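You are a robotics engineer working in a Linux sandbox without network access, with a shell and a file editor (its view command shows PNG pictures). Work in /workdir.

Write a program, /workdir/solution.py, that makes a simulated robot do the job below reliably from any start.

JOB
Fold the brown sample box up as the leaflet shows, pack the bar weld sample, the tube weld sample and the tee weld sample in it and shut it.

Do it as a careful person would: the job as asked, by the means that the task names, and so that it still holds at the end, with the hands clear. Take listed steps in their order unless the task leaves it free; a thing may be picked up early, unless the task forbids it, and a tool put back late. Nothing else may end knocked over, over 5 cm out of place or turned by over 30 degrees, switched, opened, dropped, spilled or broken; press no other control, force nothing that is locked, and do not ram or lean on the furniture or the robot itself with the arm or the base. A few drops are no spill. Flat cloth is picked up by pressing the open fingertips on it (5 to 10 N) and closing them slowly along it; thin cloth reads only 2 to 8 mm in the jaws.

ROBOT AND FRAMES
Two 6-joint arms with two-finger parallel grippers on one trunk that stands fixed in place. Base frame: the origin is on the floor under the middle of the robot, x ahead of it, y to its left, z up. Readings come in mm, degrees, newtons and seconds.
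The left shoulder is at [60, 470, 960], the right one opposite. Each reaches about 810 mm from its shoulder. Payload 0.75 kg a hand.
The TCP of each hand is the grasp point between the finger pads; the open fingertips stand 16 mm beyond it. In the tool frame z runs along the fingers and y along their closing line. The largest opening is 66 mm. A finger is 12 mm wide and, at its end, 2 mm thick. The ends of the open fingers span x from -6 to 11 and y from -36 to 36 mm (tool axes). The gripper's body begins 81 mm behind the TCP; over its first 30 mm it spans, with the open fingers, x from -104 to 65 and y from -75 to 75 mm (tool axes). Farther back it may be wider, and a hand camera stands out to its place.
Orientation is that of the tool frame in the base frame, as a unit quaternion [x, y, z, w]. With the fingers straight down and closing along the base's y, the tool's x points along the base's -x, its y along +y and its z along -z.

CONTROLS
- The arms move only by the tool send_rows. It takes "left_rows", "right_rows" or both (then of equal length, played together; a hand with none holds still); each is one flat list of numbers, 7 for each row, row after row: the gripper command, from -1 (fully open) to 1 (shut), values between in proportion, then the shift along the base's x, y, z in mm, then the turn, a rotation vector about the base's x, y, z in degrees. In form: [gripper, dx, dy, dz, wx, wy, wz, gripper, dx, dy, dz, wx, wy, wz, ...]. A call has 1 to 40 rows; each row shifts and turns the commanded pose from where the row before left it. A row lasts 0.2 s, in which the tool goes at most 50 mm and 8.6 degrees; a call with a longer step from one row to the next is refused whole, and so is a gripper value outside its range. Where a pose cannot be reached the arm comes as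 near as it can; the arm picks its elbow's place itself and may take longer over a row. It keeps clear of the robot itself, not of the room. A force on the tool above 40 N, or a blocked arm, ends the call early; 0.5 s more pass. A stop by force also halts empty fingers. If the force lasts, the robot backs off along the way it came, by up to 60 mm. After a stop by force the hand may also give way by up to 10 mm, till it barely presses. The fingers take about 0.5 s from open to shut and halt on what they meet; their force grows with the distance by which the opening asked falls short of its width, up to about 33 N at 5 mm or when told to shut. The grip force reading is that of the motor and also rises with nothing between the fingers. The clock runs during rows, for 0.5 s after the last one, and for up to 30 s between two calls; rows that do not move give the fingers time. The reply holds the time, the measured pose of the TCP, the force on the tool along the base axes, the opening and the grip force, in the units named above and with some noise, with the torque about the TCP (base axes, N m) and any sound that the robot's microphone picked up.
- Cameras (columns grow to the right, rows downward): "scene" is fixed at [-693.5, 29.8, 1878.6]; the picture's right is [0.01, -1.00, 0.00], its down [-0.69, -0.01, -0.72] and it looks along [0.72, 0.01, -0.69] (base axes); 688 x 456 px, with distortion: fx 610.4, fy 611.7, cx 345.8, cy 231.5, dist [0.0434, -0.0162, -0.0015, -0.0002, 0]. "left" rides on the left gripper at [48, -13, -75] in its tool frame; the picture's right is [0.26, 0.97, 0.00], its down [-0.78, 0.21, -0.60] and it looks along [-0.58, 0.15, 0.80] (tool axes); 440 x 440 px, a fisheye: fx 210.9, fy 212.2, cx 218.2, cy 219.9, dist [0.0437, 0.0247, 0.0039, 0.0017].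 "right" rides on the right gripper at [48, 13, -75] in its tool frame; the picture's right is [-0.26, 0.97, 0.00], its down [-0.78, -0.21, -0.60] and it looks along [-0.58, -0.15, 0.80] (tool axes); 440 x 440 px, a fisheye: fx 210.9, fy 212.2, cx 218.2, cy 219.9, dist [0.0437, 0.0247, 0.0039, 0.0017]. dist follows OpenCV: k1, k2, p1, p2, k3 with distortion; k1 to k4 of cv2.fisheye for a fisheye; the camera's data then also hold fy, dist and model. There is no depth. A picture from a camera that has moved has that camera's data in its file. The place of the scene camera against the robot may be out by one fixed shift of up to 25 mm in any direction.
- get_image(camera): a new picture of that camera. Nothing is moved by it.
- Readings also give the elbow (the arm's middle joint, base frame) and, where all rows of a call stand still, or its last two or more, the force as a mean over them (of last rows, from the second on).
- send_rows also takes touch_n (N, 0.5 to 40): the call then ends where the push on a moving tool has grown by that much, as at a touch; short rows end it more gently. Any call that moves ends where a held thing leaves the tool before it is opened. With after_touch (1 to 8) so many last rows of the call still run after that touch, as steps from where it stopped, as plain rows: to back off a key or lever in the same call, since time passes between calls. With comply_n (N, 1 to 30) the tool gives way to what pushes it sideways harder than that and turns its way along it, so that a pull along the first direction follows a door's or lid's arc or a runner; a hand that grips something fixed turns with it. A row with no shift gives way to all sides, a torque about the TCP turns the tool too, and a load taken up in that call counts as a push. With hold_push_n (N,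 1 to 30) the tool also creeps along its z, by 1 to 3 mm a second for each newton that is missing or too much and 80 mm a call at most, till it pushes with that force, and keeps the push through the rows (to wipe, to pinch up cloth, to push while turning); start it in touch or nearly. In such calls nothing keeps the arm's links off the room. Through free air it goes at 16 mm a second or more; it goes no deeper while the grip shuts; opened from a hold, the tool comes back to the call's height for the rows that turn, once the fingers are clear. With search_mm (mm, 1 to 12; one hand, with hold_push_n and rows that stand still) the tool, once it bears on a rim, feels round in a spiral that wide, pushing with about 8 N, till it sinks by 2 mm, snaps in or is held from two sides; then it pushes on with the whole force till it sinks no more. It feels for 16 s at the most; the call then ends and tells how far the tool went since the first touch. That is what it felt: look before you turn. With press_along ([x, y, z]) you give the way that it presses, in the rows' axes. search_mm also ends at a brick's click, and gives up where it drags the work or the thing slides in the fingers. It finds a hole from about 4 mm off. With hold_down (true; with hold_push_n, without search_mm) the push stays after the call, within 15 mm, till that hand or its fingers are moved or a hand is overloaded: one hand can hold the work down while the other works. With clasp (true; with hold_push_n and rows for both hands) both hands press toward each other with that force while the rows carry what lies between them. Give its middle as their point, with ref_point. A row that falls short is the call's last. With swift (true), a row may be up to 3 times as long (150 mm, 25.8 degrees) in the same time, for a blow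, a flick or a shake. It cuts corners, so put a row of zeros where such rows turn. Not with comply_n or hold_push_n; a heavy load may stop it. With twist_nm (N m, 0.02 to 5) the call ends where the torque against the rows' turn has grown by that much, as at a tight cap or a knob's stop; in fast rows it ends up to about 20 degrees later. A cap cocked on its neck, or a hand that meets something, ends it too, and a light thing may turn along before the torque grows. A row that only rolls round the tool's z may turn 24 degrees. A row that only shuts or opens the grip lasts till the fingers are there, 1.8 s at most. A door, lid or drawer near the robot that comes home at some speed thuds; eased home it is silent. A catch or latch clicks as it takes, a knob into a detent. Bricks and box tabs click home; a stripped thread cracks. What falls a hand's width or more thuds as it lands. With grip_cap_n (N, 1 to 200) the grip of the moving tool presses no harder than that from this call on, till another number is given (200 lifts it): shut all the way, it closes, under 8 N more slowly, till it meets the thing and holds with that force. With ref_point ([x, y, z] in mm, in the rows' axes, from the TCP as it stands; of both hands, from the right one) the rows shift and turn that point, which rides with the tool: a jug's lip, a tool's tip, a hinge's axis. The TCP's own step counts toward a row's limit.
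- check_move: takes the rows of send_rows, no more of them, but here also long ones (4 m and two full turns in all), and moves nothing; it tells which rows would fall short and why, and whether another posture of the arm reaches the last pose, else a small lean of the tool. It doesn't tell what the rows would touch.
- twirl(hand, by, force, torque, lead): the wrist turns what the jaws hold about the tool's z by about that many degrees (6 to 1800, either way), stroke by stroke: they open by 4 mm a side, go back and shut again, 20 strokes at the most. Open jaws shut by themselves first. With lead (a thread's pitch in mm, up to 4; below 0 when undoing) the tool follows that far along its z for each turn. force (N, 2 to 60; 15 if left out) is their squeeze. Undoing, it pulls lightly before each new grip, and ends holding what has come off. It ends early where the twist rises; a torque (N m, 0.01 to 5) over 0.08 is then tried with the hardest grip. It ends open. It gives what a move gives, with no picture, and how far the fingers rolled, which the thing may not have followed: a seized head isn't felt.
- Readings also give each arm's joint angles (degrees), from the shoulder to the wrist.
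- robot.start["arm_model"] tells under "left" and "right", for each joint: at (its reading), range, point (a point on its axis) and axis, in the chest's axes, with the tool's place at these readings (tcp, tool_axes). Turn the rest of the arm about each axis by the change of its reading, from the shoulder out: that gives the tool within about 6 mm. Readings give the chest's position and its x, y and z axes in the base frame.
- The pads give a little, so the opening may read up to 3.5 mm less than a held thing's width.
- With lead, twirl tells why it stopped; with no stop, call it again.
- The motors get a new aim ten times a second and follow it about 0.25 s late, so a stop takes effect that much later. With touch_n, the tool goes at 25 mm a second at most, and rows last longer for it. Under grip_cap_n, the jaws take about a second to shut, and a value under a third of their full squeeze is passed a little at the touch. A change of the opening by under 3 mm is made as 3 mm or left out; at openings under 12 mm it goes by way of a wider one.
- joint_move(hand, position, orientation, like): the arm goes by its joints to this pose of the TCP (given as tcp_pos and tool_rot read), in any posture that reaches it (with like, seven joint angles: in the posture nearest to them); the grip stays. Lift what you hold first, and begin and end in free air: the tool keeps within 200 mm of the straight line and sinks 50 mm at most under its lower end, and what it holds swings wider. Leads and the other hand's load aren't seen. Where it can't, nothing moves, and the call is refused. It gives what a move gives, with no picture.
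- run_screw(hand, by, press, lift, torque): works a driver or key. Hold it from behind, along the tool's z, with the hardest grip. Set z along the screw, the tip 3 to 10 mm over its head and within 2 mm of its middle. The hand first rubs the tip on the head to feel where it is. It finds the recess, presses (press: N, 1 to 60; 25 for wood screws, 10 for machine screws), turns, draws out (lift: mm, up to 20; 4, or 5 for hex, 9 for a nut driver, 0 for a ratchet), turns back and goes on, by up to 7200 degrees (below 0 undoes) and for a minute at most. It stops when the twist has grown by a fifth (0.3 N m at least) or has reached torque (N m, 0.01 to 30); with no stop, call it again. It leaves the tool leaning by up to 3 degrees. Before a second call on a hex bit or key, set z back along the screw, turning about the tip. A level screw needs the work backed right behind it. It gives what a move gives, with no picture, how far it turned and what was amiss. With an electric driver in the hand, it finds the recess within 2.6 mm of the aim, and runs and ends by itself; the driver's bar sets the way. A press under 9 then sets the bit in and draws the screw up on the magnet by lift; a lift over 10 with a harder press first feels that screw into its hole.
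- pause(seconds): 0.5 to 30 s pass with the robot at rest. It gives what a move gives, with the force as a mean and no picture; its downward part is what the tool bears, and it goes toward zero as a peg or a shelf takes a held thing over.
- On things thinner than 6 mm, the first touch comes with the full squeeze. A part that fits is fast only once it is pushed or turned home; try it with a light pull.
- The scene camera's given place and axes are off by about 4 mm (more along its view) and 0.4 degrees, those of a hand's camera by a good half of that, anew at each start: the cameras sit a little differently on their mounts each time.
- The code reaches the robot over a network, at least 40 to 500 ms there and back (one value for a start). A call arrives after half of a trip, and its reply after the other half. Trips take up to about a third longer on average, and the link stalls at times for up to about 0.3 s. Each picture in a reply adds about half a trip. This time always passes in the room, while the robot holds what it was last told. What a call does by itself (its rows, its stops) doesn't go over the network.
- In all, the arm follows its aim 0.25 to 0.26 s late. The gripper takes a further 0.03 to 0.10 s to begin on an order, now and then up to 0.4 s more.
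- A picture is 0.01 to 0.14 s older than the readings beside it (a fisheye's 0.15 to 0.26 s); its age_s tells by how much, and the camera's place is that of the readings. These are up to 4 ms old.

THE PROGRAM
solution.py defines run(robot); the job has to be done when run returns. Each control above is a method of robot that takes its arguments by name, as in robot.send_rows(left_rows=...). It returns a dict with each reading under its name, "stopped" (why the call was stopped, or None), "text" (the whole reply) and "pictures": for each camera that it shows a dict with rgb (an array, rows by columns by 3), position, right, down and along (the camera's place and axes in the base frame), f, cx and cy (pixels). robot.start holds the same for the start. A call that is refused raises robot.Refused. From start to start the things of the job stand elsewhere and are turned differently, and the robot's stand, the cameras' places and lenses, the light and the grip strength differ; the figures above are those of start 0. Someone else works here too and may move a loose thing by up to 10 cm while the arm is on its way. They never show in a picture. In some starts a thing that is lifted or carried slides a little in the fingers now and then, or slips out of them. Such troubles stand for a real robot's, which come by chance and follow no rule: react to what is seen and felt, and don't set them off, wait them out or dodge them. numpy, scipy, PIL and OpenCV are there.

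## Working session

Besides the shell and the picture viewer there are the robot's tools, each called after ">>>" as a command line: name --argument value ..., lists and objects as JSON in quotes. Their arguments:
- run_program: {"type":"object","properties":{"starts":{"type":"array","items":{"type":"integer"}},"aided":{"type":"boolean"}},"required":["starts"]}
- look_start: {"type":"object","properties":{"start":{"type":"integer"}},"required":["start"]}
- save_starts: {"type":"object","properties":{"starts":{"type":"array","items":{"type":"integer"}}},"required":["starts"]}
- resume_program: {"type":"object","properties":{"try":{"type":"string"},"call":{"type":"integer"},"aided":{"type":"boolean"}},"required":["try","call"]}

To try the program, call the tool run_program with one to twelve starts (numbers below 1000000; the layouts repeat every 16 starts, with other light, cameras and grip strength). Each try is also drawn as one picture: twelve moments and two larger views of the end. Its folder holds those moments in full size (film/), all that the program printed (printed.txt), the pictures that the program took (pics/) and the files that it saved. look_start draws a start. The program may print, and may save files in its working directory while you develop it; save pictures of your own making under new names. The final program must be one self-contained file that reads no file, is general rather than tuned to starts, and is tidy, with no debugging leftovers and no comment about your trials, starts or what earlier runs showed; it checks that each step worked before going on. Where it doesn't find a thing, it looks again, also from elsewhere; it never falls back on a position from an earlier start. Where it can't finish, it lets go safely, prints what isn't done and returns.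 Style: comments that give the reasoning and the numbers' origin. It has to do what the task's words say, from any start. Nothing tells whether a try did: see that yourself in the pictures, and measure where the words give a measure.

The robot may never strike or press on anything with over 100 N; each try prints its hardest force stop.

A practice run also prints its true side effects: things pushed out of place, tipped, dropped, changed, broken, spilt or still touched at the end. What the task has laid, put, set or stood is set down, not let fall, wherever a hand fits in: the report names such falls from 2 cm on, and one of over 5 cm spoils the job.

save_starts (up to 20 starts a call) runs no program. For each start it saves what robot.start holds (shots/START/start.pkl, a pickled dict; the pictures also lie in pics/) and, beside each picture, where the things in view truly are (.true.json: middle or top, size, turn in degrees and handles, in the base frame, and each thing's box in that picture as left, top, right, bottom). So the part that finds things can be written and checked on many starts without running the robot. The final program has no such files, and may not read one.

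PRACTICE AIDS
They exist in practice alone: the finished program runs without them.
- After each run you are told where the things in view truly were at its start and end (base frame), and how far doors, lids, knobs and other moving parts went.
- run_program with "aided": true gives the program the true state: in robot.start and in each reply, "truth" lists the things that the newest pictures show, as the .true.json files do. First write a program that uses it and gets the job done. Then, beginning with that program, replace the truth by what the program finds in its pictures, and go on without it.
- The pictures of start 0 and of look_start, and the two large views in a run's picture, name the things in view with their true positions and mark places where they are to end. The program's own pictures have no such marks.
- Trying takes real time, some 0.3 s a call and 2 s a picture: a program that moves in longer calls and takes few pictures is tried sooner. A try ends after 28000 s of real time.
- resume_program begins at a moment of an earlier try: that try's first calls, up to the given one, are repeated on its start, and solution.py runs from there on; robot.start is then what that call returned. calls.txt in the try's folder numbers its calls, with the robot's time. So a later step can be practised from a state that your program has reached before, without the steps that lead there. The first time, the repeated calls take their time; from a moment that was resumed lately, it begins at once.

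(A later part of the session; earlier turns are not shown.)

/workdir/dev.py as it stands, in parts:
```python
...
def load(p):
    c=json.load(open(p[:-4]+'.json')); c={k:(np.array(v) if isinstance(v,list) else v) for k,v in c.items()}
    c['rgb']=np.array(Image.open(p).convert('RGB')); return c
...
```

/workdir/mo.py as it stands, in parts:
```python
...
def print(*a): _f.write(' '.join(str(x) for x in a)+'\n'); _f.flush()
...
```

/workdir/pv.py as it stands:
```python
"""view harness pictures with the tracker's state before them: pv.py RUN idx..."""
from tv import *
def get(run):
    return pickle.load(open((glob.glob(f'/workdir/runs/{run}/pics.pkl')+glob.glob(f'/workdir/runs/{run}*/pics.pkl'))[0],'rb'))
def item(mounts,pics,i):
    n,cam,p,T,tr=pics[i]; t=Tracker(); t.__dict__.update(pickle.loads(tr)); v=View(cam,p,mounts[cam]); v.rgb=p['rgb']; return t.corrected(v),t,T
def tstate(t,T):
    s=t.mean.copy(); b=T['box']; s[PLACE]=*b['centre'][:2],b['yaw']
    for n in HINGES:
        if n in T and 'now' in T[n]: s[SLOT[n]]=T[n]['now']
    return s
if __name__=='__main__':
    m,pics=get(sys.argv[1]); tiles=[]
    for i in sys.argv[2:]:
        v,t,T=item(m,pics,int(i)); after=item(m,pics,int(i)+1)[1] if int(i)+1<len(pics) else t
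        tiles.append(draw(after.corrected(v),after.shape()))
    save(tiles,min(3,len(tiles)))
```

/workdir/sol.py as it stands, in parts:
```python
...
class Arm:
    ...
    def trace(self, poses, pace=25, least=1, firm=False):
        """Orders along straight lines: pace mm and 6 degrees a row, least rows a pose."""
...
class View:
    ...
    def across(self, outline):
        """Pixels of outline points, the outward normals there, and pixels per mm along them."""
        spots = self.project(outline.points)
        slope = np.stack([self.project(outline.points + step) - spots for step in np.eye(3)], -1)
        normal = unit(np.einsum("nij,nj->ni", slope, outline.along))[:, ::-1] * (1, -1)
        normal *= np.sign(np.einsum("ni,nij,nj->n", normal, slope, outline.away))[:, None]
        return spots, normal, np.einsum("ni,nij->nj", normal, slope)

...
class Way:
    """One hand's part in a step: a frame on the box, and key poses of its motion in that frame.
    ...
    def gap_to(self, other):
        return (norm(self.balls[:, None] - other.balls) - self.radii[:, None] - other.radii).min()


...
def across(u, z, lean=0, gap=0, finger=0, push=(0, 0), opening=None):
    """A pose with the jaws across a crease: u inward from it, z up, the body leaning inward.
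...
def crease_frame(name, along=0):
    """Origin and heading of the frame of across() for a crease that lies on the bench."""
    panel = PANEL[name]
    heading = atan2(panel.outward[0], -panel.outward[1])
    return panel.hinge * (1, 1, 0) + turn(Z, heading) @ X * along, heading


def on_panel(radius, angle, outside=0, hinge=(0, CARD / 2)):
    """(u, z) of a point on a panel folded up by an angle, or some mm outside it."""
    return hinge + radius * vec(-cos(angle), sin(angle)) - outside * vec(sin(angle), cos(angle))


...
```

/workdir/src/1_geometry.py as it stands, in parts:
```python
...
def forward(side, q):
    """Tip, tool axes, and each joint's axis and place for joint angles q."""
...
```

```bash
cd /workdir && cat src/5_bench.py | sed -n 1,167p; cat sv.py | head -30
```

```text
# --------------------------------------------------------------- the bench

MAP_LOW, MAP_HIGH, MAP_CELL = vec(60, -720), vec(960, 900), 5
PLATFORM_EDGE, PLATFORM_TOP = 190, 833  # the robot's own, as check_move reports them
TRUNK_EDGE, BASE_RADIUS = 100, 130      # keep the hands off the trunk and the arms' bases
STAND_HEIGHT = 270                      # of the leaflet on its stand
SAMPLE_HEIGHT = 22                      # the tallest sample lies 20 high

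# A sample lying flat: its middle, the heading of its long axis, and its size.
Sample = namedtuple("Sample", "centre heading length width")


def bench_grid(cell, height, margin=0, low=MAP_LOW, high=MAP_HIGH):
    x, y = (np.arange(a - margin, b + margin, cell) for a, b in zip(low, high))
    return np.stack(np.broadcast_arrays(x[:, None], y, height), -1).astype(np.float32)


def signed_distance(mask):
    """Distance in mm from a set of map cells, negative inside it."""
    if mask.all() or not mask.any():
        return np.full(mask.shape, -999 if mask.all() else 999, np.float32)
    outside, inside = (cv2.distanceTransform(m.astype(np.uint8), cv2.DIST_L2, 5) for m in (~mask, mask))
    return (outside - inside) * MAP_CELL


def opened(mask, size):
    kernel = cv2.getStructuringElement(cv2.MORPH_ELLIPSE, (size, size))
    return cv2.morphologyEx(mask.astype(np.uint8), cv2.MORPH_OPEN, kernel) > 0


def convex_hull(mask):
    hull = np.zeros(mask.shape, np.uint8)
    if mask.any():
        cv2.fillConvexPoly(hull, cv2.convexHull(cv2.findNonZero(mask.astype(np.uint8))), 1)
    return hull > 0


def prism_distance(beside, above):
    return np.hypot(np.maximum(beside, 0), np.maximum(above, 0)) + np.minimum(np.maximum(beside, above), 0)


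def grey_blobs(view, grid, allowed):
    """The samples that stand on a patch of a level plane: what is neither card nor bench."""
    cell = grid[1, 0, 0] - grid[0, 0, 0]
    # Card and bench blend to grey in a thin line; the hands and their shadows are dark.
    plain = opened((view.kind == 0) & (view.grey > 0.35 * view.bench_grey), 3).astype(np.float32)
    # Only over its footprint does a sample block the sight both low down and higher up.
    layers = np.stack([grid + 2 * Z, grid + 14 * Z]).astype(np.float32)
    spots = view.project(layers)
    clear = view.shows(layers).all(0) & (view.eye[2] - grid[..., 2] > cos(58) * norm(view.eye - grid))
    solid = (pick_up(plain, spots[0]) > 0.5) & (pick_up(plain, spots[1]) > 0.5) & clear
    closed = cv2.morphologyEx((solid & allowed).astype(np.uint8), cv2.MORPH_CLOSE, np.ones((4, 4)))
    labels, count = ndimage.label(opened(closed, 5))
    cut_off, grey = set(labels[ndimage.maximum_filter(~clear, 5)]), pick_up(view.grey, spots[1])
    blobs = []
    for label in set(range(1, count + 1)) - cut_off:
        mine = labels == label
        # A sliver of the floor beyond the bench's edge has more grey beside it.
        rim = ndimage.maximum_filter(mine, 7) & ~mine
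        if np.percentile(grey[mine], 70) > 0.8 * view.bench_grey and (solid & ~allowed)[rim].mean() < 0.15:
            points = grid[mine][:, :2].astype(float)
            spread, axes = np.linalg.eigh(np.cov(points.T))
            width, length = np.sqrt(12 * spread)  # as of an evenly filled rectangle
            if 700 < mine.sum() * cell ** 2 < 7000 and length < 150 and width > 17:
                blobs.append(Sample(points.mean(0), atan2(axes[1, 1], axes[0, 1]), length, width))
    return blobs


class Bench:
    """Maps of the bench top: its extent, what stands on it, and the loose samples."""

    def __init__(self, tracker, views):
        self.tracker = tracker
        grid = bench_grid(MAP_CELL, tracker.height())
        blue, bright = np.zeros((2, *grid.shape[:2]))
        for view in map(tracker.corrected, views):
            spots, clear = view.project(grid), view.shows(grid)
            kind = pick_up(view.kind, spots)
            blue += clear & (kind < -0.5)
            bright += clear & (kind > -0.5) & (pick_up(view.grey, spots) > view.bench_grey)
        crossings = tracker.shape().crossings(vec(0, 0, 1e6), grid.reshape(-1, 3))
        blank = np.isfinite(crossings.min(1)).reshape(blue.shape)
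        free = opened(blue > 0, 3) | ndimage.maximum_filter(blank, 5) & (grid[..., 0] > PLATFORM_EDGE)
        # The bench is convex: it is the hull of the blue that hangs together with the blank.
        # Its blue legs, which show beyond its edge, are too thin to count.
        labels = ndimage.label(opened(free, 15))[0]
        top = convex_hull(labels == np.bincount(labels[blank & (labels > 0)], minlength=1).argmax())
        # A thing that stands there hides its footing from every view; samples are too small to count.
        labels, count = ndimage.label(opened(top & ~free & (bright > 0), 3))
        standing = np.zeros_like(top)
        for label in range(1, count + 1):
            if opened(labels == label, 15).any():
                standing |= convex_hull(opened(labels == label, 5))
        self.inside, self.standing = -signed_distance(top), signed_distance(standing)
        self.set_samples([])
        for view in views:
            self.spot_samples(view)

    def cells(self, points):
        index = ((points[..., :2] - MAP_LOW) / MAP_CELL + 0.5).astype(np.int32)
        rows, columns = self.inside.shape
        return index[..., 0].clip(0, rows - 1), index[..., 1].clip(0, columns - 1)

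    def support(self, points):
        """How far points are inside the bench's edge."""
        return self.inside[self.cells(points)]

    def set_samples(self, samples):
        self.samples = samples
        mask = np.zeros(self.inside.shape, np.uint8)
        for sample in samples:
            corners = cv2.boxPoints(((0, 0), (sample.length, sample.width), sample.heading))
            cells = (corners + sample.centre - MAP_LOW)[:, ::-1] / MAP_CELL
            cv2.fillConvexPoly(mask, np.round(cells).astype(np.int32), 1)
        self.loose = signed_distance(mask > 0)

    def spot_samples(self, view):
        """Replace what is known of the samples by what a view shows of its part of the bench."""
        height = self.tracker.height()
        middle = view.eye + view.tool[:, 2] * (height - view.eye[2]) / view.tool[2, 2]
        grid = bench_grid(2.5, height, 0, np.maximum(middle[:2] - 400, MAP_LOW), np.minimum(middle[:2] + 400, MAP_HIGH))
        allowed = (self.support(grid) > 5) & (self.standing[self.cells(grid)] > 10) & (grid[..., 0] > PLATFORM_EDGE)
        seen = [blob for blob in grey_blobs(view, grid, allowed)
                if blob.length > 50 and self.standing[self.cells(blob.centre)] > 25 and not self.in_tray(blob.centre)]
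        kept = []
        for sample in self.samples:
            point = np.r_[sample.centre, height + 5][None, None]
            gone = view.shows(point).all() and pick_up(view.kind, view.project(point)).max() < -0.5
            if not gone and all(norm(blob.centre - sample.centre) > 35 for blob in seen):
                kept.append(sample)
        self.set_samples(kept + seen)

    def in_tray(self, point):
        x, y, yaw = self.tracker.place()
        return (abs((point - (x, y)) @ turn(Z, yaw)[:2, :2]) < PANEL["floor"].outline[0] + 5).all()

    def room(self, centres, radii):
        """Least clearance of each set of balls, less margins for what the maps may be out by."""
        cells, up = self.cells(centres), centres[..., 2] - self.tracker.height()
        stand = prism_distance(self.standing[cells], up - STAND_HEIGHT) - 20
        samples = prism_distance(self.loose[cells], up - SAMPLE_HEIGHT) - 6
        # Card that lies flat passes under the platform.
        platform = prism_distance(centres[..., 0] - PLATFORM_EDGE, centres[..., 2] - PLATFORM_TOP) - 15
        bases = np.hypot(centres[..., 0] - SHOULDER["left"][0], abs(centres[..., 1]) - SHOULDER["left"][1])
        robot = np.minimum(platform, np.minimum(centres[..., 0] - TRUNK_EDGE, bases - BASE_RADIUS))
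        robot = np.where(up + radii < 10, 999, robot)
        return (np.minimum(np.minimum(stand, samples), robot) - radii).min(-1)


# Balls that enclose a hand, from the fingertips: three to a finger (these move
# with the opening), the rail's ends, motor, camera, camera mount and wrist.
HAND_BALLS = np.array([(0, 3, -10), (0, -3, -10), (0, 8, -41), (0, -8, -41), (0, 10, -71), (0, -10, -71),
                       (0, 48, -111), (0, -48, -111), (0, 0, -141), (38, 0, -106), (-74, 0, -136), (0, 0, -216)], float)
HAND_RADII = vec(9, 9, 18, 18, 27, 27, 27, 27, 45, 27, 36, 45)
FINGER_SIGN = vec(1, -1, 1, -1, 1, -1, 0, 0, 0, 0, 0, 0)


def hand_balls(tip, tool, gap):
    balls = HAND_BALLS + np.outer(FINGER_SIGN, Y) * gap / 2
    return tip[..., None, :] + balls @ np.swapaxes(tool, -1, -2)


def cloud_room(centres, radii, cloud):
    """Least clearance of each set of balls from a cloud of points."""
    return (norm(centres[..., None, :] - cloud).min(-1) - radii).min(-1)

"""samples in harness pictures: sv.py RUN idx..."""
from pv import *
m,pics=get(sys.argv[1]); tiles=[]
for i in sys.argv[2:]:
    v,t,T=item(m,pics,int(i)); h=t.height(); mid=v.eye+v.tool[:,2]*(h-v.eye[2])/v.tool[2,2]
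    grid=bench_grid(2.5,h,0,mid[:2]-200,mid[:2]+200); bl=grey_blobs(v,grid,np.ones(grid.shape[:2],bool))
    print(i,v.side,'bg',v.bench_grey,'tilt',np.degrees(np.arccos(-v.tool[2,2])).round(),[np.r_[b.centre,b.heading,b.length,b.width].round().tolist() for b in bl])
    k=np.stack([v.kind>0,v.kind==0,v.kind<0],-1)*np.clip(v.grey*1.5,0,255)[...,None]
    tiles.append(np.vstack([v.rgb[:300],k[:300].astype(np.uint8)]))
save(tiles,len(tiles))
```

```bash
cd /workdir && ./o 059_start6 trace | awk '$1>=547 && $1<=556' | cut -c1-150;  ./o 059_start10 trace | awk '$1>=574 && $1<=583' | cut -c1-150; ./o 059_start15 trace | awk '$1>=447 && $1<=455' | cut -c1-150; ./o 059_start6 | tail -32 | head -24 | cut -c1-130
```

```text
547 travel:1933 r e2,-1,0 F1,1,4 g54.1 
548 act:1798 pic88 
549 travel:1933 r e-1,-1,-1 F-12,-9,3 g54.1 
550 fetch:1807 r e-1,-0,-1 F-13,-10,3 g54.1 
551 trim:336 r e1,1,-1 F-10,-6,2 g54.1 
552 trim:336 r e1,1,-1 F10,12,-6 g54.1 
553 fetch:1810 r e-0,0,-1 F-16,-10,4 g54.1 
554 fetch:1811 r e7,1,11 F-0,-1,7 g0.0 bar=623,-60,748,-13
555 withdraw:1956 r e7,0,11 F-0,-2,0 g17.9 
556 withdraw:1957 r e1,1,1 F3,1,-6 g17.9 
574 travel:1933 l e-1,0,0 F2,7,5 g65.4 
575 travel:1933 r e-12,10,32 F4,-11,1 g54.0 
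576 act:1798 pic100 
577 travel:1933 r e-13,13,34 F7,-15,1 g54.0 
578 fetch:1807 r e-10,12,33 F6,-17,2 g54.0 
579 trim:336 r e-11,13,33 F0,-2,-4 g54.0 
580 trim:336 r e15,5,9 F-6,16,-7 g54.0 
581 fetch:1810 r e11,8,15 F6,-16,6 g54.0 bar=551,26,748,-130
582 fetch:1811 r e7,7,14 F3,-10,5 g0.0 bar=562,17,748,-130
583 withdraw:1956 r e9,8,14 F-0,-1,4 g17.9 bar=558,21,748,-129
447 view_of:1993 pic75 
448 travel:1933 l e0,-2,1 F1,0,3 g54.0 
449 act:1798 pic76 
450 travel:1933 l e4,-0,2 F2,-1,3 g54.0 
451 fetch:1807 l e3,0,1 F-0,-1,4 g54.0 
452 trim:336 l e-0,0,-0 F2,-1,2 g54.0 
453 fetch:1810 l e-2,-0,-1 F0,-1,3 g54.0 
454 fetch:1811 l e-3,0,-2 F1,0,3 g0.0 
455 withdraw:1956 l e-3,0,-2 F1,0,3 g18.1 
[567] 1130s Pack#5
! 576 To pack the three weld samples: the sample is not in the jaws; looking again.
  look 580 @338,103,1 e-3,1,1 
[580] 1154s Pack#6
  look 585 @338,103,1 e-1,3,1 
  look 587 @338,103,1 e-1,3,1 
[587] 1166s Pack#7
! 596 To pack the three weld samples: the sample is not in the jaws; looking again.
  look 600 @338,103,1 e-2,3,1 
[600] 1190s Pack#8
  look 607 @338,103,1 e-1,3,1 
  look 609 @338,103,1 e-2,3,1 
[609] 1205s Pack#9
  look 628 @338,103,1 e-3,1,1 
  look 630 @338,103,1 e-2,1,1 
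[630] 1234s Pack#10
  look 650 @338,103,1 e-2,2,1 
  look 652 @338,103,1 e-3,1,1 
[652] 1265s Pack#11
  look 672 @338,103,1 e-2,2,1 
  look 674 @338,103,1 e-3,2,1 
[674] 1296s Pack#12
  look 694 @338,103,1 e-3,1,1 
  look 696 @338,103,1 e-3,1,1 
```

```bash
cd /workdir && cat > jm.py <<'E'
"""moves of samples/leaflet outside Pack, and box jumps in free-air calls: jm.py RUN..."""
import sys,glob,re,numpy as np
for run in sys.argv[1:]:
  for f in sorted(glob.glob(f'runs/{run}*/trace.txt')):
    last={}; out=[]; step=''
    for l in open(f):
        m=re.match(r'# \[\d+\] \d+s (\S+)',l)
        if m: step=m[1]
        if l[0]=='#': continue
        n,fn=l.split()[:2]
        for k,v in re.findall(r'(bar|tub|tee|lea|@)=([-\d,]+)',l):
            v=np.array(v.split(','),float)
            if k in last:
                d=np.hypot(*(v-last[k])[:2])
                if k!='@' and d>8 and last[k][2]<751.5 and v[2]<751.5 and (k!='bar' or last[k][2]<749) or k=='lea' and d>2 or k=='@' and d>25 and not fn.startswith(('carry','drag')): out.append(f"{n}:{step}/{fn.split(':')[0]} {k}{d:.0f}")
            last[k]=v
    print(f.split('/')[1],' | '.join(out))
E
python3 jm.py 059 058 057 | cut -c1-420; grep -h -A3 "left the tool" runs/059*/trace.txt | cut -c1-60 | awk '/left the tool|stopped/{print $2}' | sort | uniq -c
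```

```text
059_start1 549:BendBack#1/act @84 | 551:BendBack#1/act @84 | 581:Pack#2/fetch bar9
059_start10 212:lfe#1/travel tub16 | 511:BendBack#1/act @82 | 513:BendBack#1/act @81 | 582:Pack#3/fetch bar14 | 601:Pack#5/fetch bar11 | 602:Pack#5/fetch bar14 | 624:Pack#7/fetch bar23 | 648:Pack#9/fetch bar23
059_start11 430:BendBack#1/carry tub35 | 440:BendBack#1/act @78 | 442:BendBack#1/act @78 | 611:Shut#3/act @29 | 645:Shut#5/act @26 | 648:Shut#5/act @26 | 652:Shut#5/travel @76
059_start12 233:rfe#1/act @33 | 497:BendBack#1/act @83 | 499:BendBack#1/act @81 | 513:Pack#1/travel @59 | 654:Shut#3/act @32 | 660:Shut#4/travel @37 | 716:Shut#6/act @29
059_start14 498:BendBack#1/act @79 | 500:BendBack#1/act @78 | 514:Pack#1/travel @123 | 668:Shut#3/act @29 | 694:Shut#4/act @29 | 700:Shut#4/travel @45 | 725:Shut#5/act @33
059_start15 441:BendBack#1/act @83 | 443:BendBack#1/act @83 | 574:Shut#3/travel @36 | 585:Shut#4/act @36 | 614:Shut#5/act @36 | 641:Shut#6/act @28
059_start4 470:BendBack#1/act @72 | 472:BendBack#1/act @72 | 590:Shut#3/act @41 | 596:Shut#3/travel @32 | 617:Shut#4/act @43 | 620:Shut#4/act @41 | 648:Shut#5/act @33 | 651:Shut#5/act @37 | 682:Shut#6/act @46 | 685:Shut#6/act @37
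059_start6 134:rbe#1/carry tub39 | 321:Latch#2/withdraw @41 | 490:BendBack#1/act @84 | 492:BendBack#1/act @86 | 554:Pack#3/fetch bar21 | 576:Pack#5/fetch bar20 | 577:Pack#5/withdraw bar8 | 596:Pack#7/fetch bar19
058_start0 
      1 act:1563
      1 fetch:1816
      4 overbend:1421
      3 pinch:1353
      1 trim:336Traceback (most recent call last):
  File "/workdir/jm.py", line 10, in <module>
    n,fn=l.split()[:2]
    ^^^^
ValueError: not enough values to unpack (expected 2, got 1)
```

```bash
cd /workdir && python3 - <<'E'
import pickle; from sol import *
for run in ['6','10','11','15','4','14','12','1']:
    S=pickle.load(open(f'runs/059_start{run}/servo.pkl','rb')); o=[]
    for h,aim,told,q,push,lead,bias,name,F in S:
        if name=='fetch:1810':
            tip,tool=forward(h,aim)[:2]; o.append(f"{h[0]}({tip[0]:.0f},{tip[1]:.0f}) roll{np.degrees(np.arcsin(tool[2,1])):.0f} p{np.degrees(np.arcsin(tool[2,0])):.0f} y{(np.degrees(np.arctan2(tool[1,1],tool[0,1]))+180)%180-90:.0f}")
    print(run,' | '.join(o))
E
python3 sv.py 059_start15 76
```

```text
6 r(424,-109) roll0 p-30 y-43 | r(511,-58) roll-0 p30 y81 | r(615,-70) roll-20 p28 y-9 | r(625,-51) roll-20 p39 y-0 | r(630,-22) roll-20 p39 y15
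10 l(613,78) roll-0 p-30 y-38 | l(469,-46) roll10 p-29 y-59 | r(550,25) roll0 p-42 y50 | r(556,23) roll0 p-42 y54 | r(566,20) roll-10 p-41 y56 | r(586,5) roll-10 p-41 y52 | r(607,-17) roll0 p-42 y47
11 r(595,-104) roll0 p30 y3 | r(449,-134) roll0 p-30 y-30 | r(414,-107) roll-0 p-30 y-66 | r(485,-158) roll0 p30 y-35
15 l(248,170) roll0 p15 y-42 | r(500,-231) roll-0 p-30 y-89 | r(561,-279) roll0 p-30 y-68 | r(368,-336) roll-0 p-30 y-7
4 l(416,-123) roll0 p42 y-76 | l(558,1) roll0 p42 y-59 | r(606,-149) roll0 p30 y-4
14 l(649,142) roll-20 p-28 y28 | l(391,-85) roll10 p29 y-6 | l(518,-31) roll-0 p-42 y-70 | l(650,147) roll-20 p-28 y29
12 l(316,-191) roll-10 p-41 y-51 | r(301,-299) roll0 p-30 y80 | r(538,-377) roll0 p30 y-21 | r(314,-189) roll-0 p30 y-51
1 r(506,-292) roll0 p-30 y72 | r(597,-178) roll-10 p29 y-48 | r(344,-277) roll0 p-30 y-50
76 left bg 104.50146102905273 tilt 15.0 []
```

```bash
cd /workdir && ./o 059_start12 trace | awk '/^[0-9]/{n=$1} n>=500 && n<=519' | cut -c1-110;  ./o 059_start14 trace | awk '/^[0-9]/{n=$1} n>=509 && n<=519' | cut -c1-110; ./o 059_start6 trace | awk '/^[0-9]/{n=$1} n>=312 && n<=323' | cut -c1-130
```

```text
500 let_go:1221 l e0,2,-2 F-6,7,4 g17.7 
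501 let_go:1222 l e-1,1,-4 F-8,11,2 g17.7 
502 travel:1933 l e1,0,-3 F10,1,1 g66.0 
503 view_of:1993 pic83 
#   look 503 @467,193,-2 e-7,2,0 bw=38(-0)
# [503] 929s Pack#1
#  hands [('l', '0,0,0', 1)] 66
504 travel:1933 l e-4,-4,-2 F1,-1,4 g54.0 
505 act:1798 pic84 
506 travel:1933 l e-1,-2,-6 F-5,14,4 g54.0 
507 fetch:1807 l e-1,-1,-6 F-6,16,4 g54.0 
508 trim:336 l e-0,-2,-6 F5,-13,-8 g54.0 
509 trim:336 l e-0,-1,1 F6,-19,-8 g54.0 
510 fetch:1810 l e-1,1,-0 F-7,18,5 g54.0 
511 fetch:1811 l e2,-0,5 F-7,18,8 g24.6 bar=322,-192,750,-50
512 fetch:1816 l e1,2,-1 F7,-21,-8 g24.4 bar=322,-189,811,-50
513 travel:1933 l e1,0,-2 F3,-2,2 g24.4 @=466,252,-4 bar=468,192,811,89
514 confirm:2026 pic85 
515 travel:1933 l e-5,1,-8 F-1,5,1 g24.4 bar=315,-189,805,-51
516 set_down:1840 l e-2,-4,5 F-5,16,11 g24.4 bar=318,-195,750,-51
517 set_down:1842 l e-3,-5,2 F1,-1,3 g35.7 bar=319,-194,748,-51
518 set_down:1843 l e-4,-3,-2 F0,-1,-5 g35.7 
# ! 518 To pack the three weld samples: the box is not where it was seen; looking again.
519 withdraw:1956 l e-5,-3,-1 F1,-4,-6 g53.7 
509 trim:336 l e-1,-2,0 F14,-8,4 g53.7 
510 trim:336 l e-1,0,0 F-3,1,0 g53.7 
511 fetch:1810 l e1,1,-0 F15,-7,4 g53.7 
512 fetch:1811 l e-7,2,14 F13,-6,11 g3.4 tee=656,137,755,28
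513 fetch:1816 l e-1,1,0 F-13,6,-6 g3.2 tee=650,140,810,28
514 travel:1933 l e-0,-2,-2 F-10,3,-6 g3.2 @=306,279,-174 tee=428,259,806,-100
515 confirm:2026 pic82 
516 travel:1933 l e2,-4,-4 F16,-8,2 g3.2 tee=648,145,806,28
517 set_down:1840 l e-4,-1,13 F12,-7,13 g3.6 tee=653,141,754,29
518 set_down:1842 l e-2,1,3 F3,-2,3 g16.2 tee=651,144,750,28
519 set_down:1843 l e1,1,3 F-8,3,-6 g16.3 tee=651,145,750,28
# ! 519 To pack the three weld samples: the box is not where it was seen; looking again.
312 act:1559 r e6,-4,-6 F-0,-2,17 g30.7 
313 act:1561 l e-1,1,-1 F-6,7,1 g50.2 
314 trim:336 l e1,0,1 F-6,8,2 g50.2 
315 act:1563 l e-1,-5,4 F-0,-5,16 g21.6 bw=-12 iw=99 @=328,252,5t66
316 act:1564 l e1,-4,9 F1,-3,10 g19.8 wt=72 iw=108 @=327,253,7t63
317 act:1565 r e6,-7,-13 F-4,-8,21 g29.1 wt=69 iw=111 @=327,252,7t63
# ! 317 To roll the inner wall over and latch it: the walls did not come together; looking again.
318 withdraw:1956 r e4,-5,-9 F-5,-7,1 g47.3 
319 withdraw:1957 r e2,1,2 F8,10,-6 g47.3 wt=67 iw=113
320 withdraw:1956 l e2,-4,8 F-2,-1,4 g37.2 @=331,261,2t64
321 withdraw:1957 l e1,-0,-2 F1,-0,-5 g37.2 lfe=86 fw=54 wt=41 bw=-5 rfe=86 iw=78 @=330,302,1t1
322 travel:1933 r e1,-0,-2 F7,14,-2 g66.0 
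323 view_of:1993 pic55 
#   look 323 @330,302,1 e-3,4,0 fw=54(-1) wt=41(-37) iw=78(+20)
# [323] 654s Latch#3
#   move l 327,306,1 > 327,261,9
```

```bash
cd /workdir && ./o 059_start6 trace | awk '/^[0-9]/{n=$1} n>=296 && n<=312' | cut -c1-130; sed -n '/^class Latch/,/def before/p' src/7_steps.py; ./s 059 | grep -o "^.*059_start[0-9]*\|Latch#[0-9]" | tr '\n' ' ' | cut -c1-600
```

```text
296 regain_command:243 
297 travel:1933 l e1,1,-2 F6,-1,2 g66.0 
298 regain_command:243 
299 travel:1933 r e0,0,-1 F8,12,-2 g65.5 
300 view_of:1993 pic53 
#   look 300 @324,250,9 e-3,3,0 fw=89(-16) wt=83(+11) iw=96(-3)
# [300] 608s Latch#2
#  hands [('r', '-50,-82,0', -1), ('l', '62,-82,0', -1)] 25
301 travel:1933 l e-1,-1,0 F2,-0,5 g0.0 
302 confirm:2026 pic54 
#  confirm @324,250,9 e-4,11,0 fw=89(-16) wt=83(+12) iw=96(-4)
303 come:1199 l e-0,1,1 F0,-2,4 g0.0 
304 hold_down:1226 l e-2,3,1 F-9,6,26 g0.0 
305 travel:1933 r e-1,-1,-1 F-8,-6,6 g65.5 
306 come:1199 r e-2,-1,-2 F-8,-9,5 g65.5 
307 trim:336 r e-0,-0,-2 F-7,-9,6 g65.5 
308 trim:336 r e0,-0,-2 F-4,-5,-1 g65.5 
309 act:1556 r e-0,-0,-2 F-8,-11,5 g65.5 wt=82
310 act:1557 r e2,-3,-5 F-10,-20,8 g66.0 
311 act:1558 r e6,-3,-4 F2,-2,4 g29.1 @=324,251,8
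312 act:1559 r e6,-4,-6 F-0,-2,17 g30.7 
class Latch(Step):
    """Roll the inner wall over the ears and press its tabs into the slots.

    The pusher stands the front wall up with its lower finger and lays the
    inner wall over with the upper one.  The other hand, which has held the box
    till then, pinches both walls together.  The narrow wall top folds last and
    only under some 30 N from above; then the tabs drop in as the pinch eases.
    """

    LEAN = -65  # lays the lower finger's sloping back level
    LATCHED = {"front wall": 89, "wall top": 86, "inner wall": 94}
    SPRUNG = {"front wall": 52, "wall top": 30, "inner wall": 87}
    HOLD = across(96, CARD, 24)
    OVER = across(13, 66, 0, 50)
    PINCH = across(6.5, 14.6, 6, push=(0, -4))

    def __init__(self, job):
        super().__init__(job, "roll the inner wall over and latch it", "front wall")
        pushing = [backed(self.before(25), 50), self.before(25), self.pushing(-3, 28, 29), self.top(53)]
        self.need = [option for sign in (1, -1) for option in together(
            ways(pushing, *crease_frame("front wall", -50 * sign)),
            ways([self.hold(sign), self.OVER, self.PINCH], *crease_frame("front wall", 62 * sign)))]

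    def hold(self, sign):
        return lifted(self.HOLD, -42 * sign * X)

    def pushing(self, u, z, gap=OPEN, push=(0, 0)):
        return across(u, z, self.LEAN, gap, -1, push)

    def under(self, angle, outside, push=(0, 0)):
        """At the front wall's outer face; a low wall is taken farther out, lest the floor lift."""
        u, z = on_panel(np.interp(angle, (30, 90), (42, 27.5)), angle, outside)
        return self.pushing(u, max(z, 9), push=push)

    def before(self, angle):
== 059_start1 == 059_start10 == 059_start11 == 059_start12 == 059_start14 == 059_start15 == 059_start4 == 059_start6 
```

```bash
cd /workdir && ./o 059_start6 trace | awk '/^[0-9]/{n=$1} n>=272 && n<=296' | cut -c1-130; for s in 1 4 6 10 11 12 14 15; do ./o 059_start$s | grep "^\[" | awk '{print $3}' | sed 's/#.*//' | uniq -c | awk '$1>1{printf "%s×%s ",$2,$1}'; echo; done
```

```text
272 act:1563 l e-0,-3,2 F3,-5,4 g21.6 @=331,246,7t6
273 act:1564 l e-1,-5,4 F7,-11,-5 g14.0 wt=48 iw=126 @=330,246,8t5
274 act:1565 r e1,1,-4 F-3,-4,3 g31.7 wt=57 iw=122 @=330,246,8t2
275 act:1570 r e14,11,33 F-0,1,-6 g44.7 bw=0 @=334,250,7
276 act:1571 r e13,14,38 F1,-1,-5 g0.0 @=334,250,7t1
277 act:1572 r e11,13,39 F-10,-13,5 g0.0 
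278 trim:336 r e10,12,26 F-2,-5,3 g0.0 
279 trim:336 r e1,2,4 F2,2,1 g0.0 
280 press_home:1580 r e1,2,8 F-6,-11,7 g0.0 
281 press_home:1584 l e0,-0,5 F-1,0,1 g9.4 wt=59 iw=120 @=332,252,7t1
282 press_home:1587 r e-2,-1,1 F4,4,14 g0.0 @=332,252,7
283 press_home:1587 r e-2,-2,1 F8,6,20 g0.0 @=332,252,7t1
284 press_home:1587 r e-2,-1,1 F13,14,24 g0.0 wt=61 @=331,252,7
285 press_home:1587 r e-3,-2,1 F16,18,25 g0.0 iw=118
286 press_home:1588 wt=67 iw=113 @=330,252,7t1
287 press_home:1589 l e0,1,3 F-1,1,1 g15.6 wt=70 iw=108 @=329,252,7t1
288 press_home:1584 l e0,1,3 F2,-2,3 g9.9 @=329,252,8t1
289 press_home:1588 wt=78 iw=103 @=328,252,8t1
290 press_home:1589 l e-2,3,1 F1,-1,3 g16.1 heard: click, click wt=84 iw=97 @=327,251,8t1
291 act:1575 r e2,4,9 F8,12,-5 g0.0 @=324,250,9
292 let_go:1221 l e0,-1,5 F2,-2,-6 g34.3 
293 let_go:1222 l e4,-5,7 F-0,-1,-6 g34.3 
294 travel:1933 r e-11,26,33 F-3,-5,0 g65.5 right hand out of reach, approached as far as the arm can: row 17 (row 17: the arm is 
295 travel:1935 r e-2,2,12 F13,19,-2 g65.5 
# ! 295 On the way to a viewpoint: the right arm fell short.
296 regain_command:243 
rs×5 ls×2 iw×2 Latch×2 lw×2 rw×3 flap×2 Pack×3 Shut×6 rs×2 ls×2 lfe×2 lfe×2 iw×2 lw×2 rw×2 flap×2 Pack×11 Shut×2 ls×2 rs×2 iw×2 lw×2 rw×2 flap×2 Pack×6 Shut×5 rs×3 ls×2 iw×3 lw×3 rw×3 flap×2 Pack×5 Shut×6 rs×2 ls×2 iw×3 Latch×2 lw×3 rw×2 flap×2 Pack×5 Shut×5 ls×2 rs×2 iw×2 lw×2 rw×2 flap×3 Pack×4 Shut×6 
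ls×3 rs×2 iw×3 lw×3 rw×2 flap×2 Pack×3 Shut×6 
ls×2 rs×2 iw×2 Latch×3 lw×2 rw×2 flap×2 Pack×14 
rs×2 ls×2 lfe×2 lfe×2 iw×2 lw×2 rw×2 flap×2 Pack×11 Shut×2 
ls×2 rs×2 iw×2 lw×2 rw×2 flap×2 Pack×6 Shut×5 
rs×3 ls×2 iw×3 lw×3 rw×3 flap×2 Pack×5 Shut×6 
rs×2 ls×2 iw×3 Latch×2 lw×3 rw×2 flap×2 Pack×5 Shut×5 
ls×2 rs×2 iw×2 lw×2 rw×2 flap×3 Pack×4 Shut×6 
```

```bash
cd /workdir && sed -n '/^class Tracker/,$p' src/4_vision.py | awk '/def find_blank/{exit} {print}'; ./o 059_start10 | tail -12 | cut -c1-150
```

```text
class Tracker:
    """A Kalman filter for the box and the arms' errors, fed with the card's outline."""

    def __init__(self):
        self.mean = np.zeros(28 + len(HINGES))
        self.mean[ORIGIN][2] = BENCH_HEIGHT
        self.cov = np.diag(np.r_[ARM_SPREAD, ARM_SPREAD, 50, 50, 6, 15, [0.3] * len(HINGES)] ** 2)
        self.outcomes = [{}]  # ways the last action may have left the creases
        self.locked = {}      # creases that can no longer move

    def shape(self):
        return shape_of(self.mean)

    def angles(self):
        return dict(zip(HINGES, self.mean[ANGLES]))

    def place(self):
        return self.mean[PLACE]

    def height(self):
        return self.mean[ORIGIN][2]

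    def corrected(self, view):
        view.correct(self.mean[ERRORS[view.side]])
        return view

    def may_have_moved(self, by=30):
        self.cov[PLACE, PLACE] += (vec(1, 1, 0.3) * by) ** 2

    def expect(self, *outcomes, nudged=()):
        """Note that the box was handled; the first outcome is the intended one."""
        self.may_have_moved()
        self.outcomes = list(outcomes) or self.outcomes
        for name, slot in SLOT.items():
            self.mean[slot] = self.outcomes[0].get(name, self.mean[slot])
            if name not in self.locked and (name in nudged or abs(self.mean[slot]) > 3):
                self.cov[slot, slot] += (3 if name in nudged else 0.8) ** 2

    def assume(self, angles, spread):
        """Take angles as known to within a spread, so that they need no search."""
        slots = [SLOT[name] for name in angles]
        self.mean[slots], self.outcomes = list(angles.values()), [{}]
        self.cov[slots], self.cov[:, slots] = 0, 0
        self.cov[slots, slots] = spread ** 2

    def lock(self, angles):
        self.locked = angles
        self.assume(angles, 0.3)

    def doubt(self, names):
        """Have the next view search for some creases afresh."""
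        if not self.outcomes[0]:
            self.outcomes = [{name: self.mean[SLOT[name]] for name in names if name not in self.locked}]

    def wobble(self):
        """How far the points of the box's cloud may be out, for the doubt about its creases."""
        state = self.mean.copy()
        state[ANGLES] -= np.sqrt(self.cov.diagonal()[ANGLES]) + [15 * (name in self.outcomes[0]) for name in HINGES]
        return shape_of(state).cloud() - self.shape().cloud()

    def slide(self, view, state, reach):
        """Shift and turn the box on a grid till its outline lies between card and bench."""
        outline = shape_of(state).outline(view.eye)
        points, away = outline.points[outline.on_bench][::2], outline.away[outline.on_bench][::2]
        pitch = max(6, reach / 10)
        pairs = np.r_[points - away * pitch, points + away * pitch]
        weights = np.repeat([1, -1], len(points))
        kind = cv2.GaussianBlur(view.kind, (0, 0), pitch / 3)
        # Turning about the middle of the view keeps turn and shift apart.
        pivot = view.eye + view.tool[:, 2] * (state[ORIGIN][2] - view.eye[2]) / view.tool[2, 2]
        ticks = pitch * np.arange(-round(reach / pitch), round(reach / pitch) + 1)
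        shifts = np.array([(x, y, 0) for x in ticks for y in ticks], np.float32)
        trials = []
        for angle in ticks[abs(ticks) <= reach / 2] / 2:
            turned = ((pairs - pivot) @ turn(Z, angle).T + pivot).astype(np.float32)
            score = pick_up(kind, view.project(turned + shifts[:, None])) @ weights
            score -= (norm(shifts) + 4 * abs(angle)) * 2 / reach
            trials.append((score.max(), angle, score.argmax()))
        _, angle, best = max(trials)
        state = state.copy()
        state[ORIGIN] = turn(Z, angle) @ (state[ORIGIN] - pivot) + pivot + shifts[best]
        state[YAW] += angle
        return state

    def swing(self, view, state, name):
        """Try one crease at all angles, in steps of 3 mm at its far edge, and keep the best."""
        lever = {"back wall": 240, "lid": 190, "front wall": 90}.get(name, 55)
        angles = np.arange(0, 125, np.degrees(3 / lever))
        angles = angles[abs(angles - state[SLOT[name]]) < 9000 / lever]
        trial, scores = state.copy(), []
        for angle in angles:
            trial[SLOT[name]] = angle
            scores.append(view.score(shape_of(trial)) - abs(angle - state[SLOT[name]]) / 15)
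        return angles[np.argmax(scores)]

    def refine(self, view, guess, mean, cov, reaches):
        """Robust Gauss-Newton fit to the edges found within each reach, in pixels."""
        n, errors = len(mean), ERRORS[view.side]
        certainty = np.diag(np.r_[np.zeros(n), JITTER ** -2])
        certainty[:n, :n] = np.linalg.inv(cov)
        prior, state = np.r_[mean, np.zeros(7)], np.r_[guess, np.zeros(7)]
        for reach in reaches:
            view.correct(state[errors] + np.r_[np.zeros(6), state[n:n + 6]])
            shape = shape_of(state[:n])
            outline = shape.outline(view.eye)
            spots, normal, gain = view.across(outline)
            offset, found = view.find_edges(spots, normal, reach)
            offset, found = offset - state[-1], found & outline.on_bench
            # Every unknown moves the edge points by a twist, so one product gives the slopes.
            lever = np.c_[np.cross(outline.points, gain), gain]
            hinges = np.array([twist(axes @ np.cross(panel.outward, Z), axes @ panel.hinge + shift)
                               for panel, axes, shift in zip(PANELS, shape.axes, shape.shifts)][1:])
            slopes = np.zeros((len(offset), n + 7))
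            slopes[:, errors] = -lever @ view.twists.T
            slopes[:, ORIGIN], slopes[:, YAW] = gain, lever @ twist(Z, state[ORIGIN])
            slopes[:, 28:n] = lever @ hinges.T * MOVED_BY[outline.owners]
            slopes[:, n:-1], slopes[:, -1] = slopes[:, errors][:, 6:], 1
            step = np.zeros(n + 7)
            for scale in (reach / 2, reach / 3, reach / 4, reach / 4):
                weighted = slopes.T * found / (1 + ((offset - slopes @ step) / scale) ** 2)
                total = certainty + weighted @ slopes
                step = np.linalg.solve(total, certainty @ (prior - state) + weighted @ offset)
            state += step
        return state[:n], np.linalg.inv(total)[:n, :n]

    def fit(self, view, outcome, reach):
        """State and spread that explain a view, starting from one outcome."""
        mean, cov = self.mean.copy(), self.cov.copy()
        slots = [SLOT[name] for name in outcome]
        mean[slots] = list(outcome.values())
        cov[slots], cov[:, slots] = 0, 0
        cov[slots, slots] = 15 ** 2
        state = self.slide(self.corrected(view), mean, reach)
        state = self.refine(view, state, mean, cov, (10, 7, 4))[0]
        state[slots] = mean[slots]
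        for name in list(outcome) * min(2, len(outcome)):
            state[SLOT[name]] = mean[SLOT[name]] = self.swing(view, state, name)
        cov[slots, slots] = 4 ** 2
        state, spread = self.refine(view, state, mean, cov, (5, 3, 2.5))
        surprise = (state - mean) @ np.linalg.solve(cov, state - mean)
        return view.score(shape_of(state)), view.judge(shape_of(state)), surprise, state, spread

    def observe(self, view, reach=55):
        """Update from a view; False, and no change, if the model does not explain it."""
        fits = [self.fit(view, outcome, reach) for outcome in self.outcomes]
        _, (hits, misses, _), surprise, state, spread = max(fits, key=lambda fit: fit[0])
        good = hits >= 30 and misses <= 0.2 * hits and surprise < 80
        if good:
            self.mean, self.cov, self.outcomes = state, spread, [{}]
        self.corrected(view)
        return good

    def confirm(self, view):
        """A small update from a close view; False if it plainly shows something else."""
        self.may_have_moved(2)
        state, spread = self.refine(view, self.mean, self.mean, self.cov, (8, 5, 3))
        hits, misses, _ = view.judge(shape_of(state))
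        if hits >= 15 and misses <= 0.3 * hits:
            self.mean, self.cov = state, spread
        return misses <= 8 + 0.5 * hits

[683] 1303s Shut#1
  move l 349,111,297 > 349,141,357
  look 694 @351,143,-5 e-3,-2,0 bw=31(-2) lid=-2(+1)
  unexplained 712 (55,)
  unexplained 712 (150,)
  look 714 @353,157,-7 e-2,29,0 bw=27(+33) lid=37(-32) flap=22(+45)
[714] 1394s Shut#2
  723 stopped in row 18 (left hand): the force on the tool passed its limit at 40 N (t
! 723 To shut the lid: stopped in row 18 (left hand): the force on the tool passed its limit at 40 N (the readings are from after the stop); the comma
  look 730 @356,152,-5 e-4,-1,0 bw=50(+32) lid=53(+40) flap=26(+41)
! 730 The box is folded, packed and shut.
end 732 1447s cpu46 bw=50 rbe=86 lbe=87 lid=53 rs=89 ls=90 rw=87 lw=88 fw=90 wt=80 rfe=90 lfe=90 iw=99 flap=26
```

```bash
cd /workdir && sed -n '1,/^class Tracker/p' src/4_vision.py | sed -n '/def shows/,$p' | head -75; cat pv.py | head -30; ./o 059_start10 trace | grep " pic" | tail -3;  ./o 059_start1 trace | grep " pic" | tail -3
```

```text
    def shows(self, points):
        return in_sight(points, self.tip, self.tool, self.mount, self.gap)

    def across(self, outline):
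        """Pixels of outline points, the outward normals there, and pixels per mm along them."""
        spots = self.project(outline.points)
        slope = np.stack([self.project(outline.points + step) - spots for step in np.eye(3)], -1)
        normal = unit(np.einsum("nij,nj->ni", slope, outline.along))[:, ::-1] * (1, -1)
        normal *= np.sign(np.einsum("ni,nij,nj->n", normal, slope, outline.away))[:, None]
        return spots, normal, np.einsum("ni,nij->nj", normal, slope)

    def find_edges(self, spots, normal, reach):
        """Pixels along each normal to the nearest step from card to bench, and if there is one."""
        ticks = np.arange(-reach - 3, reach + 3.1, 0.5)
        line = spots[:, None] + ticks[:, None] * normal[:, None]
        warmth, kind = pick_up(self.warmth, line), pick_up(self.kind, line)
        fall = warmth[:, 4:-8] - warmth[:, 8:-4]
        valid = (kind[:, 1:-11] > 0.5) & (kind[:, 11:-1] < -0.5)
        best = (fall * valid / (1 + abs(ticks[6:-6]) / reach / 4)).argmax(1)
        rows, inner = np.arange(len(best)), best.clip(1, fall.shape[1] - 2)
        a, b, c = (fall[rows, inner + k] for k in (-1, 0, 1))
        between = np.clip((c - a) / np.maximum(2 * (2 * b - a - c), 1e-6), -1, 1)
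        return ticks[inner + 6] + 0.5 * between, valid[rows, best] & (b > 8)

    def judge(self, shape):
        """Counts of outline points borne out and belied, and a score for inner edges."""
        outline = shape.outline(self.eye)
        step = outline.away * 0.012 * norm(outline.points - self.eye)[:, None]
        spots = self.project(np.stack([outline.points - step, outline.points + step]))
        (inside, outside), grey = pick_up(self.kind, spots), pick_up(self.grey, spots) + 10
        known = (abs(inside) > 0.5) & (abs(outside) > 0.5)
        fits = (inside > 0.5) & (np.where(outline.on_bench, -outside, outside) > 0.5)
        # Card in front of card shows only by its shading; 15 % counts as a clear step.
        shading = np.minimum(abs(np.log(grey[0] / grey[1])) / 0.15, 1) - 0.35
        return ((fits & outline.on_bench).sum(), (known & ~fits).sum(),
                0.7 * shading[fits & ~outline.on_bench].sum())

    def score(self, shape):
        hits, misses, shading = self.judge(shape)
        return hits - misses + shading


# The tracker's state: per arm six joint offsets and six mount errors, then the
# box's x, y, z (the bench top) and yaw, then the crease angles.
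ERRORS = {"left": slice(0, 12), "right": slice(12, 24)}
ORIGIN, YAW, ANGLES = slice(24, 27), 27, slice(28, None)
PLACE = [24, 25, YAW]
SLOT = {name: 28 + index for index, name in enumerate(HINGES)}
BENCH_HEIGHT = 740  # a work bench's; only the first guess

# Spreads to begin with, from the stated 2 to 6 degrees at the hand and 2 mm at the mount.
ARM_SPREAD = vec(1.2, 1, 1, 2, 2, 2, 2, 2, 2, 0.3, 0.3, 0.3)
# What differs from picture to picture: the camera's pose, and a bias of all edges in pixels.
JITTER = vec(0.4, 0.4, 0.4, 0.1, 0.1, 0.1, 0.3)


def shape_of(state):
    return Shape(dict(zip(HINGES, state[ANGLES])), state[ORIGIN], state[YAW])


class Tracker:
"""view harness pictures with the tracker's state before them: pv.py RUN idx..."""
from tv import *
def get(run):
    return pickle.load(open((glob.glob(f'/workdir/runs/{run}/pics.pkl')+glob.glob(f'/workdir/runs/{run}*/pics.pkl'))[0],'rb'))
def item(mounts,pics,i):
    n,cam,p,T,tr=pics[i]; t=Tracker(); t.__dict__.update(pickle.loads(tr)); v=View(cam,p,mounts[cam]); v.rgb=p['rgb']; return t.corrected(v),t,T
def tstate(t,T):
    s=t.mean.copy(); b=T['box']; s[PLACE]=*b['centre'][:2],b['yaw']
    for n in HINGES:
        if n in T and 'now' in T[n]: s[SLOT[n]]=T[n]['now']
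    return s
if __name__=='__main__':
    m,pics=get(sys.argv[1]); tiles=[]
    for i in sys.argv[2:]:
        v,t,T=item(m,pics,int(i)); after=item(m,pics,int(i)+1)[1] if int(i)+1<len(pics) else t
        tiles.append(draw(after.corrected(v),after.shape()))
    save(tiles,min(3,len(tiles)))
712 view_of:1993 pic130 
714 view_of:1993 pic131 
730 view_of:1993 pic132 
624 confirm:2026 pic96 
633 view_of:1993 pic97 
648 view_of:1993 pic98 
```

```bash
cd /workdir && python3 pv.py 059_start10 131 132; ./o 059_start1 trace | grep -a " pic" | tail -3
```

```text
624 confirm:2026 pic96 
633 view_of:1993 pic97 
648 view_of:1993 pic98 
```

View /workdir/v/a.png

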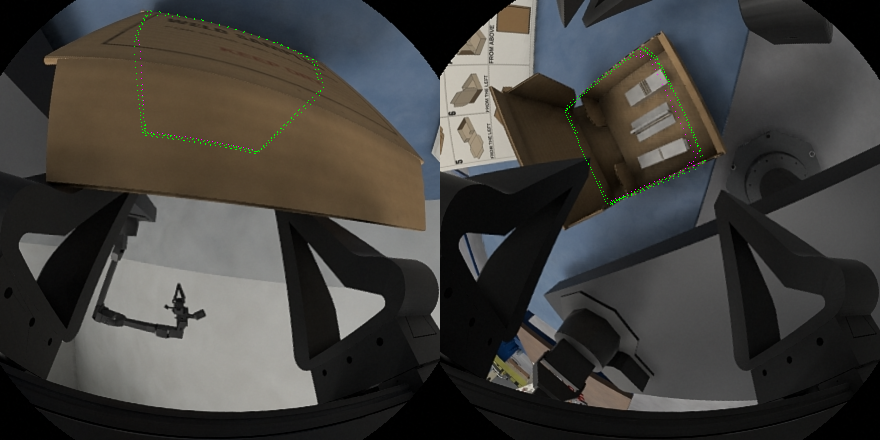

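```bash
cd /workdir && python3 - <<'E'
from sol import *
def pose(angle,radius,gap,lean=25):
    return across(*on_panel(radius,angle,1.5,on_panel(48.2,90)),lean,gap,-1)
for lean in (25,15):
  keys=[pose(142,125,66,lean),pose(152,125,66,lean),pose(162,115,36,lean),pose(168,115,36,lean)]
  for px,hx in ((-45,55),(-30,55),(-55,65)):
    for hl,sw in ((-60,0),(-70,0),(-60,30),(-60,50),(-60,90)):
        o=[]
        for f1 in (1,-1):
            for f2 in (1,-1):
                a=Way('left',f1,keys,*crease_frame('back wall',px)); org,hd=crease_frame('front wall',-hx)
                b=Way('right',f2,[across(0,51,hl)],org+3.5*Y,hd+sw); o.append(round(a.gap_to(b)))
        print(lean,px,hx,hl,sw,o,a.origin[0],b.origin[0],b.tools[0][:,2].round(1))
E
```

```text
25 -45 55 -60 0 [29, 7, 5, 5] 45.0 -55.0 [ 0.   0.9 -0.5]
25 -45 55 -70 0 [42, 26, 25, 25] 45.0 -55.0 [ 0.   0.9 -0.3]
25 -45 55 -60 30 [-10, -27, -10, -27] 45.0 -55.0 [-0.4  0.7 -0.5]
25 -45 55 -60 50 [-39, -39, -39, -39] 45.0 -55.0 [-0.7  0.6 -0.5]
25 -45 55 -60 90 [-40, -40, -40, -40] 45.0 -55.0 [-0.9  0.  -0.5]
25 -30 55 -60 0 [18, 3, 0, 0] 30.0 -55.0 [ 0.   0.9 -0.5]
25 -30 55 -70 0 [33, 23, 21, 21] 30.0 -55.0 [ 0.   0.9 -0.3]
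25 -30 55 -60 30 [-16, -16, -16, -16] 30.0 -55.0 [-0.4  0.7 -0.5]
25 -30 55 -60 50 [-38, -38, -38, -38] 30.0 -55.0 [-0.7  0.6 -0.5]
25 -30 55 -60 90 [-32, -32, -32, -32] 30.0 -55.0 [-0.9  0.  -0.5]
25 -55 65 -60 0 [44, 17, 15, 15] 55.0 -65.0 [ 0.   0.9 -0.5]
25 -55 65 -70 0 [56, 34, 32, 32] 55.0 -65.0 [ 0.   0.9 -0.3]
25 -55 65 -60 30 [3, -35, -6, -35] 55.0 -65.0 [-0.4  0.7 -0.5]
25 -55 65 -60 50 [-30, -44, -30, -44] 55.0 -65.0 [-0.7  0.6 -0.5]
25 -55 65 -60 90 [-49, -49, -49, -49] 55.0 -65.0 [-0.9  0.  -0.5]
15 -45 55 -60 0 [42, 26, 27, 26] 45.0 -55.0 [ 0.   0.9 -0.5]
15 -45 55 -70 0 [56, 46, 47, 46] 45.0 -55.0 [ 0.   0.9 -0.3]
15 -45 55 -60 30 [-1, -12, -1, -12] 45.0 -55.0 [-0.4  0.7 -0.5]
15 -45 55 -60 50 [-24, -23, -24, -23] 45.0 -55.0 [-0.7  0.6 -0.5]
15 -45 55 -60 90 [-43, -43, -43, -43] 45.0 -55.0 [-0.9  0.  -0.5]
15 -30 55 -60 0 [34, 23, 23, 23] 30.0 -55.0 [ 0.   0.9 -0.5]
15 -30 55 -70 0 [46, 43, 44, 43] 30.0 -55.0 [ 0.   0.9 -0.3]
15 -30 55 -60 30 [-6, -3, -6, -3] 30.0 -55.0 [-0.4  0.7 -0.5]
15 -30 55 -60 50 [-22, -22, -22, -22] 30.0 -55.0 [-0.7  0.6 -0.5]
15 -30 55 -60 90 [-36, -36, -36, -36] 30.0 -55.0 [-0.9  0.  -0.5]
15 -55 65 -60 0 [56, 34, 34, 34] 55.0 -65.0 [ 0.   0.9 -0.5]
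15 -55 65 -70 0 [69, 52, 53, 52] 55.0 -65.0 [ 0.   0.9 -0.3]
15 -55 65 -60 30 [11, -19, 11, -19] 55.0 -65.0 [-0.4  0.7 -0.5]
15 -55 65 -60 50 [-14, -41, -14, -41] 55.0 -65.0 [-0.7  0.6 -0.5]
15 -55 65 -60 90 [-56, -56, -56, -56] 55.0 -65.0 [-0.9  0.  -0.5]
```

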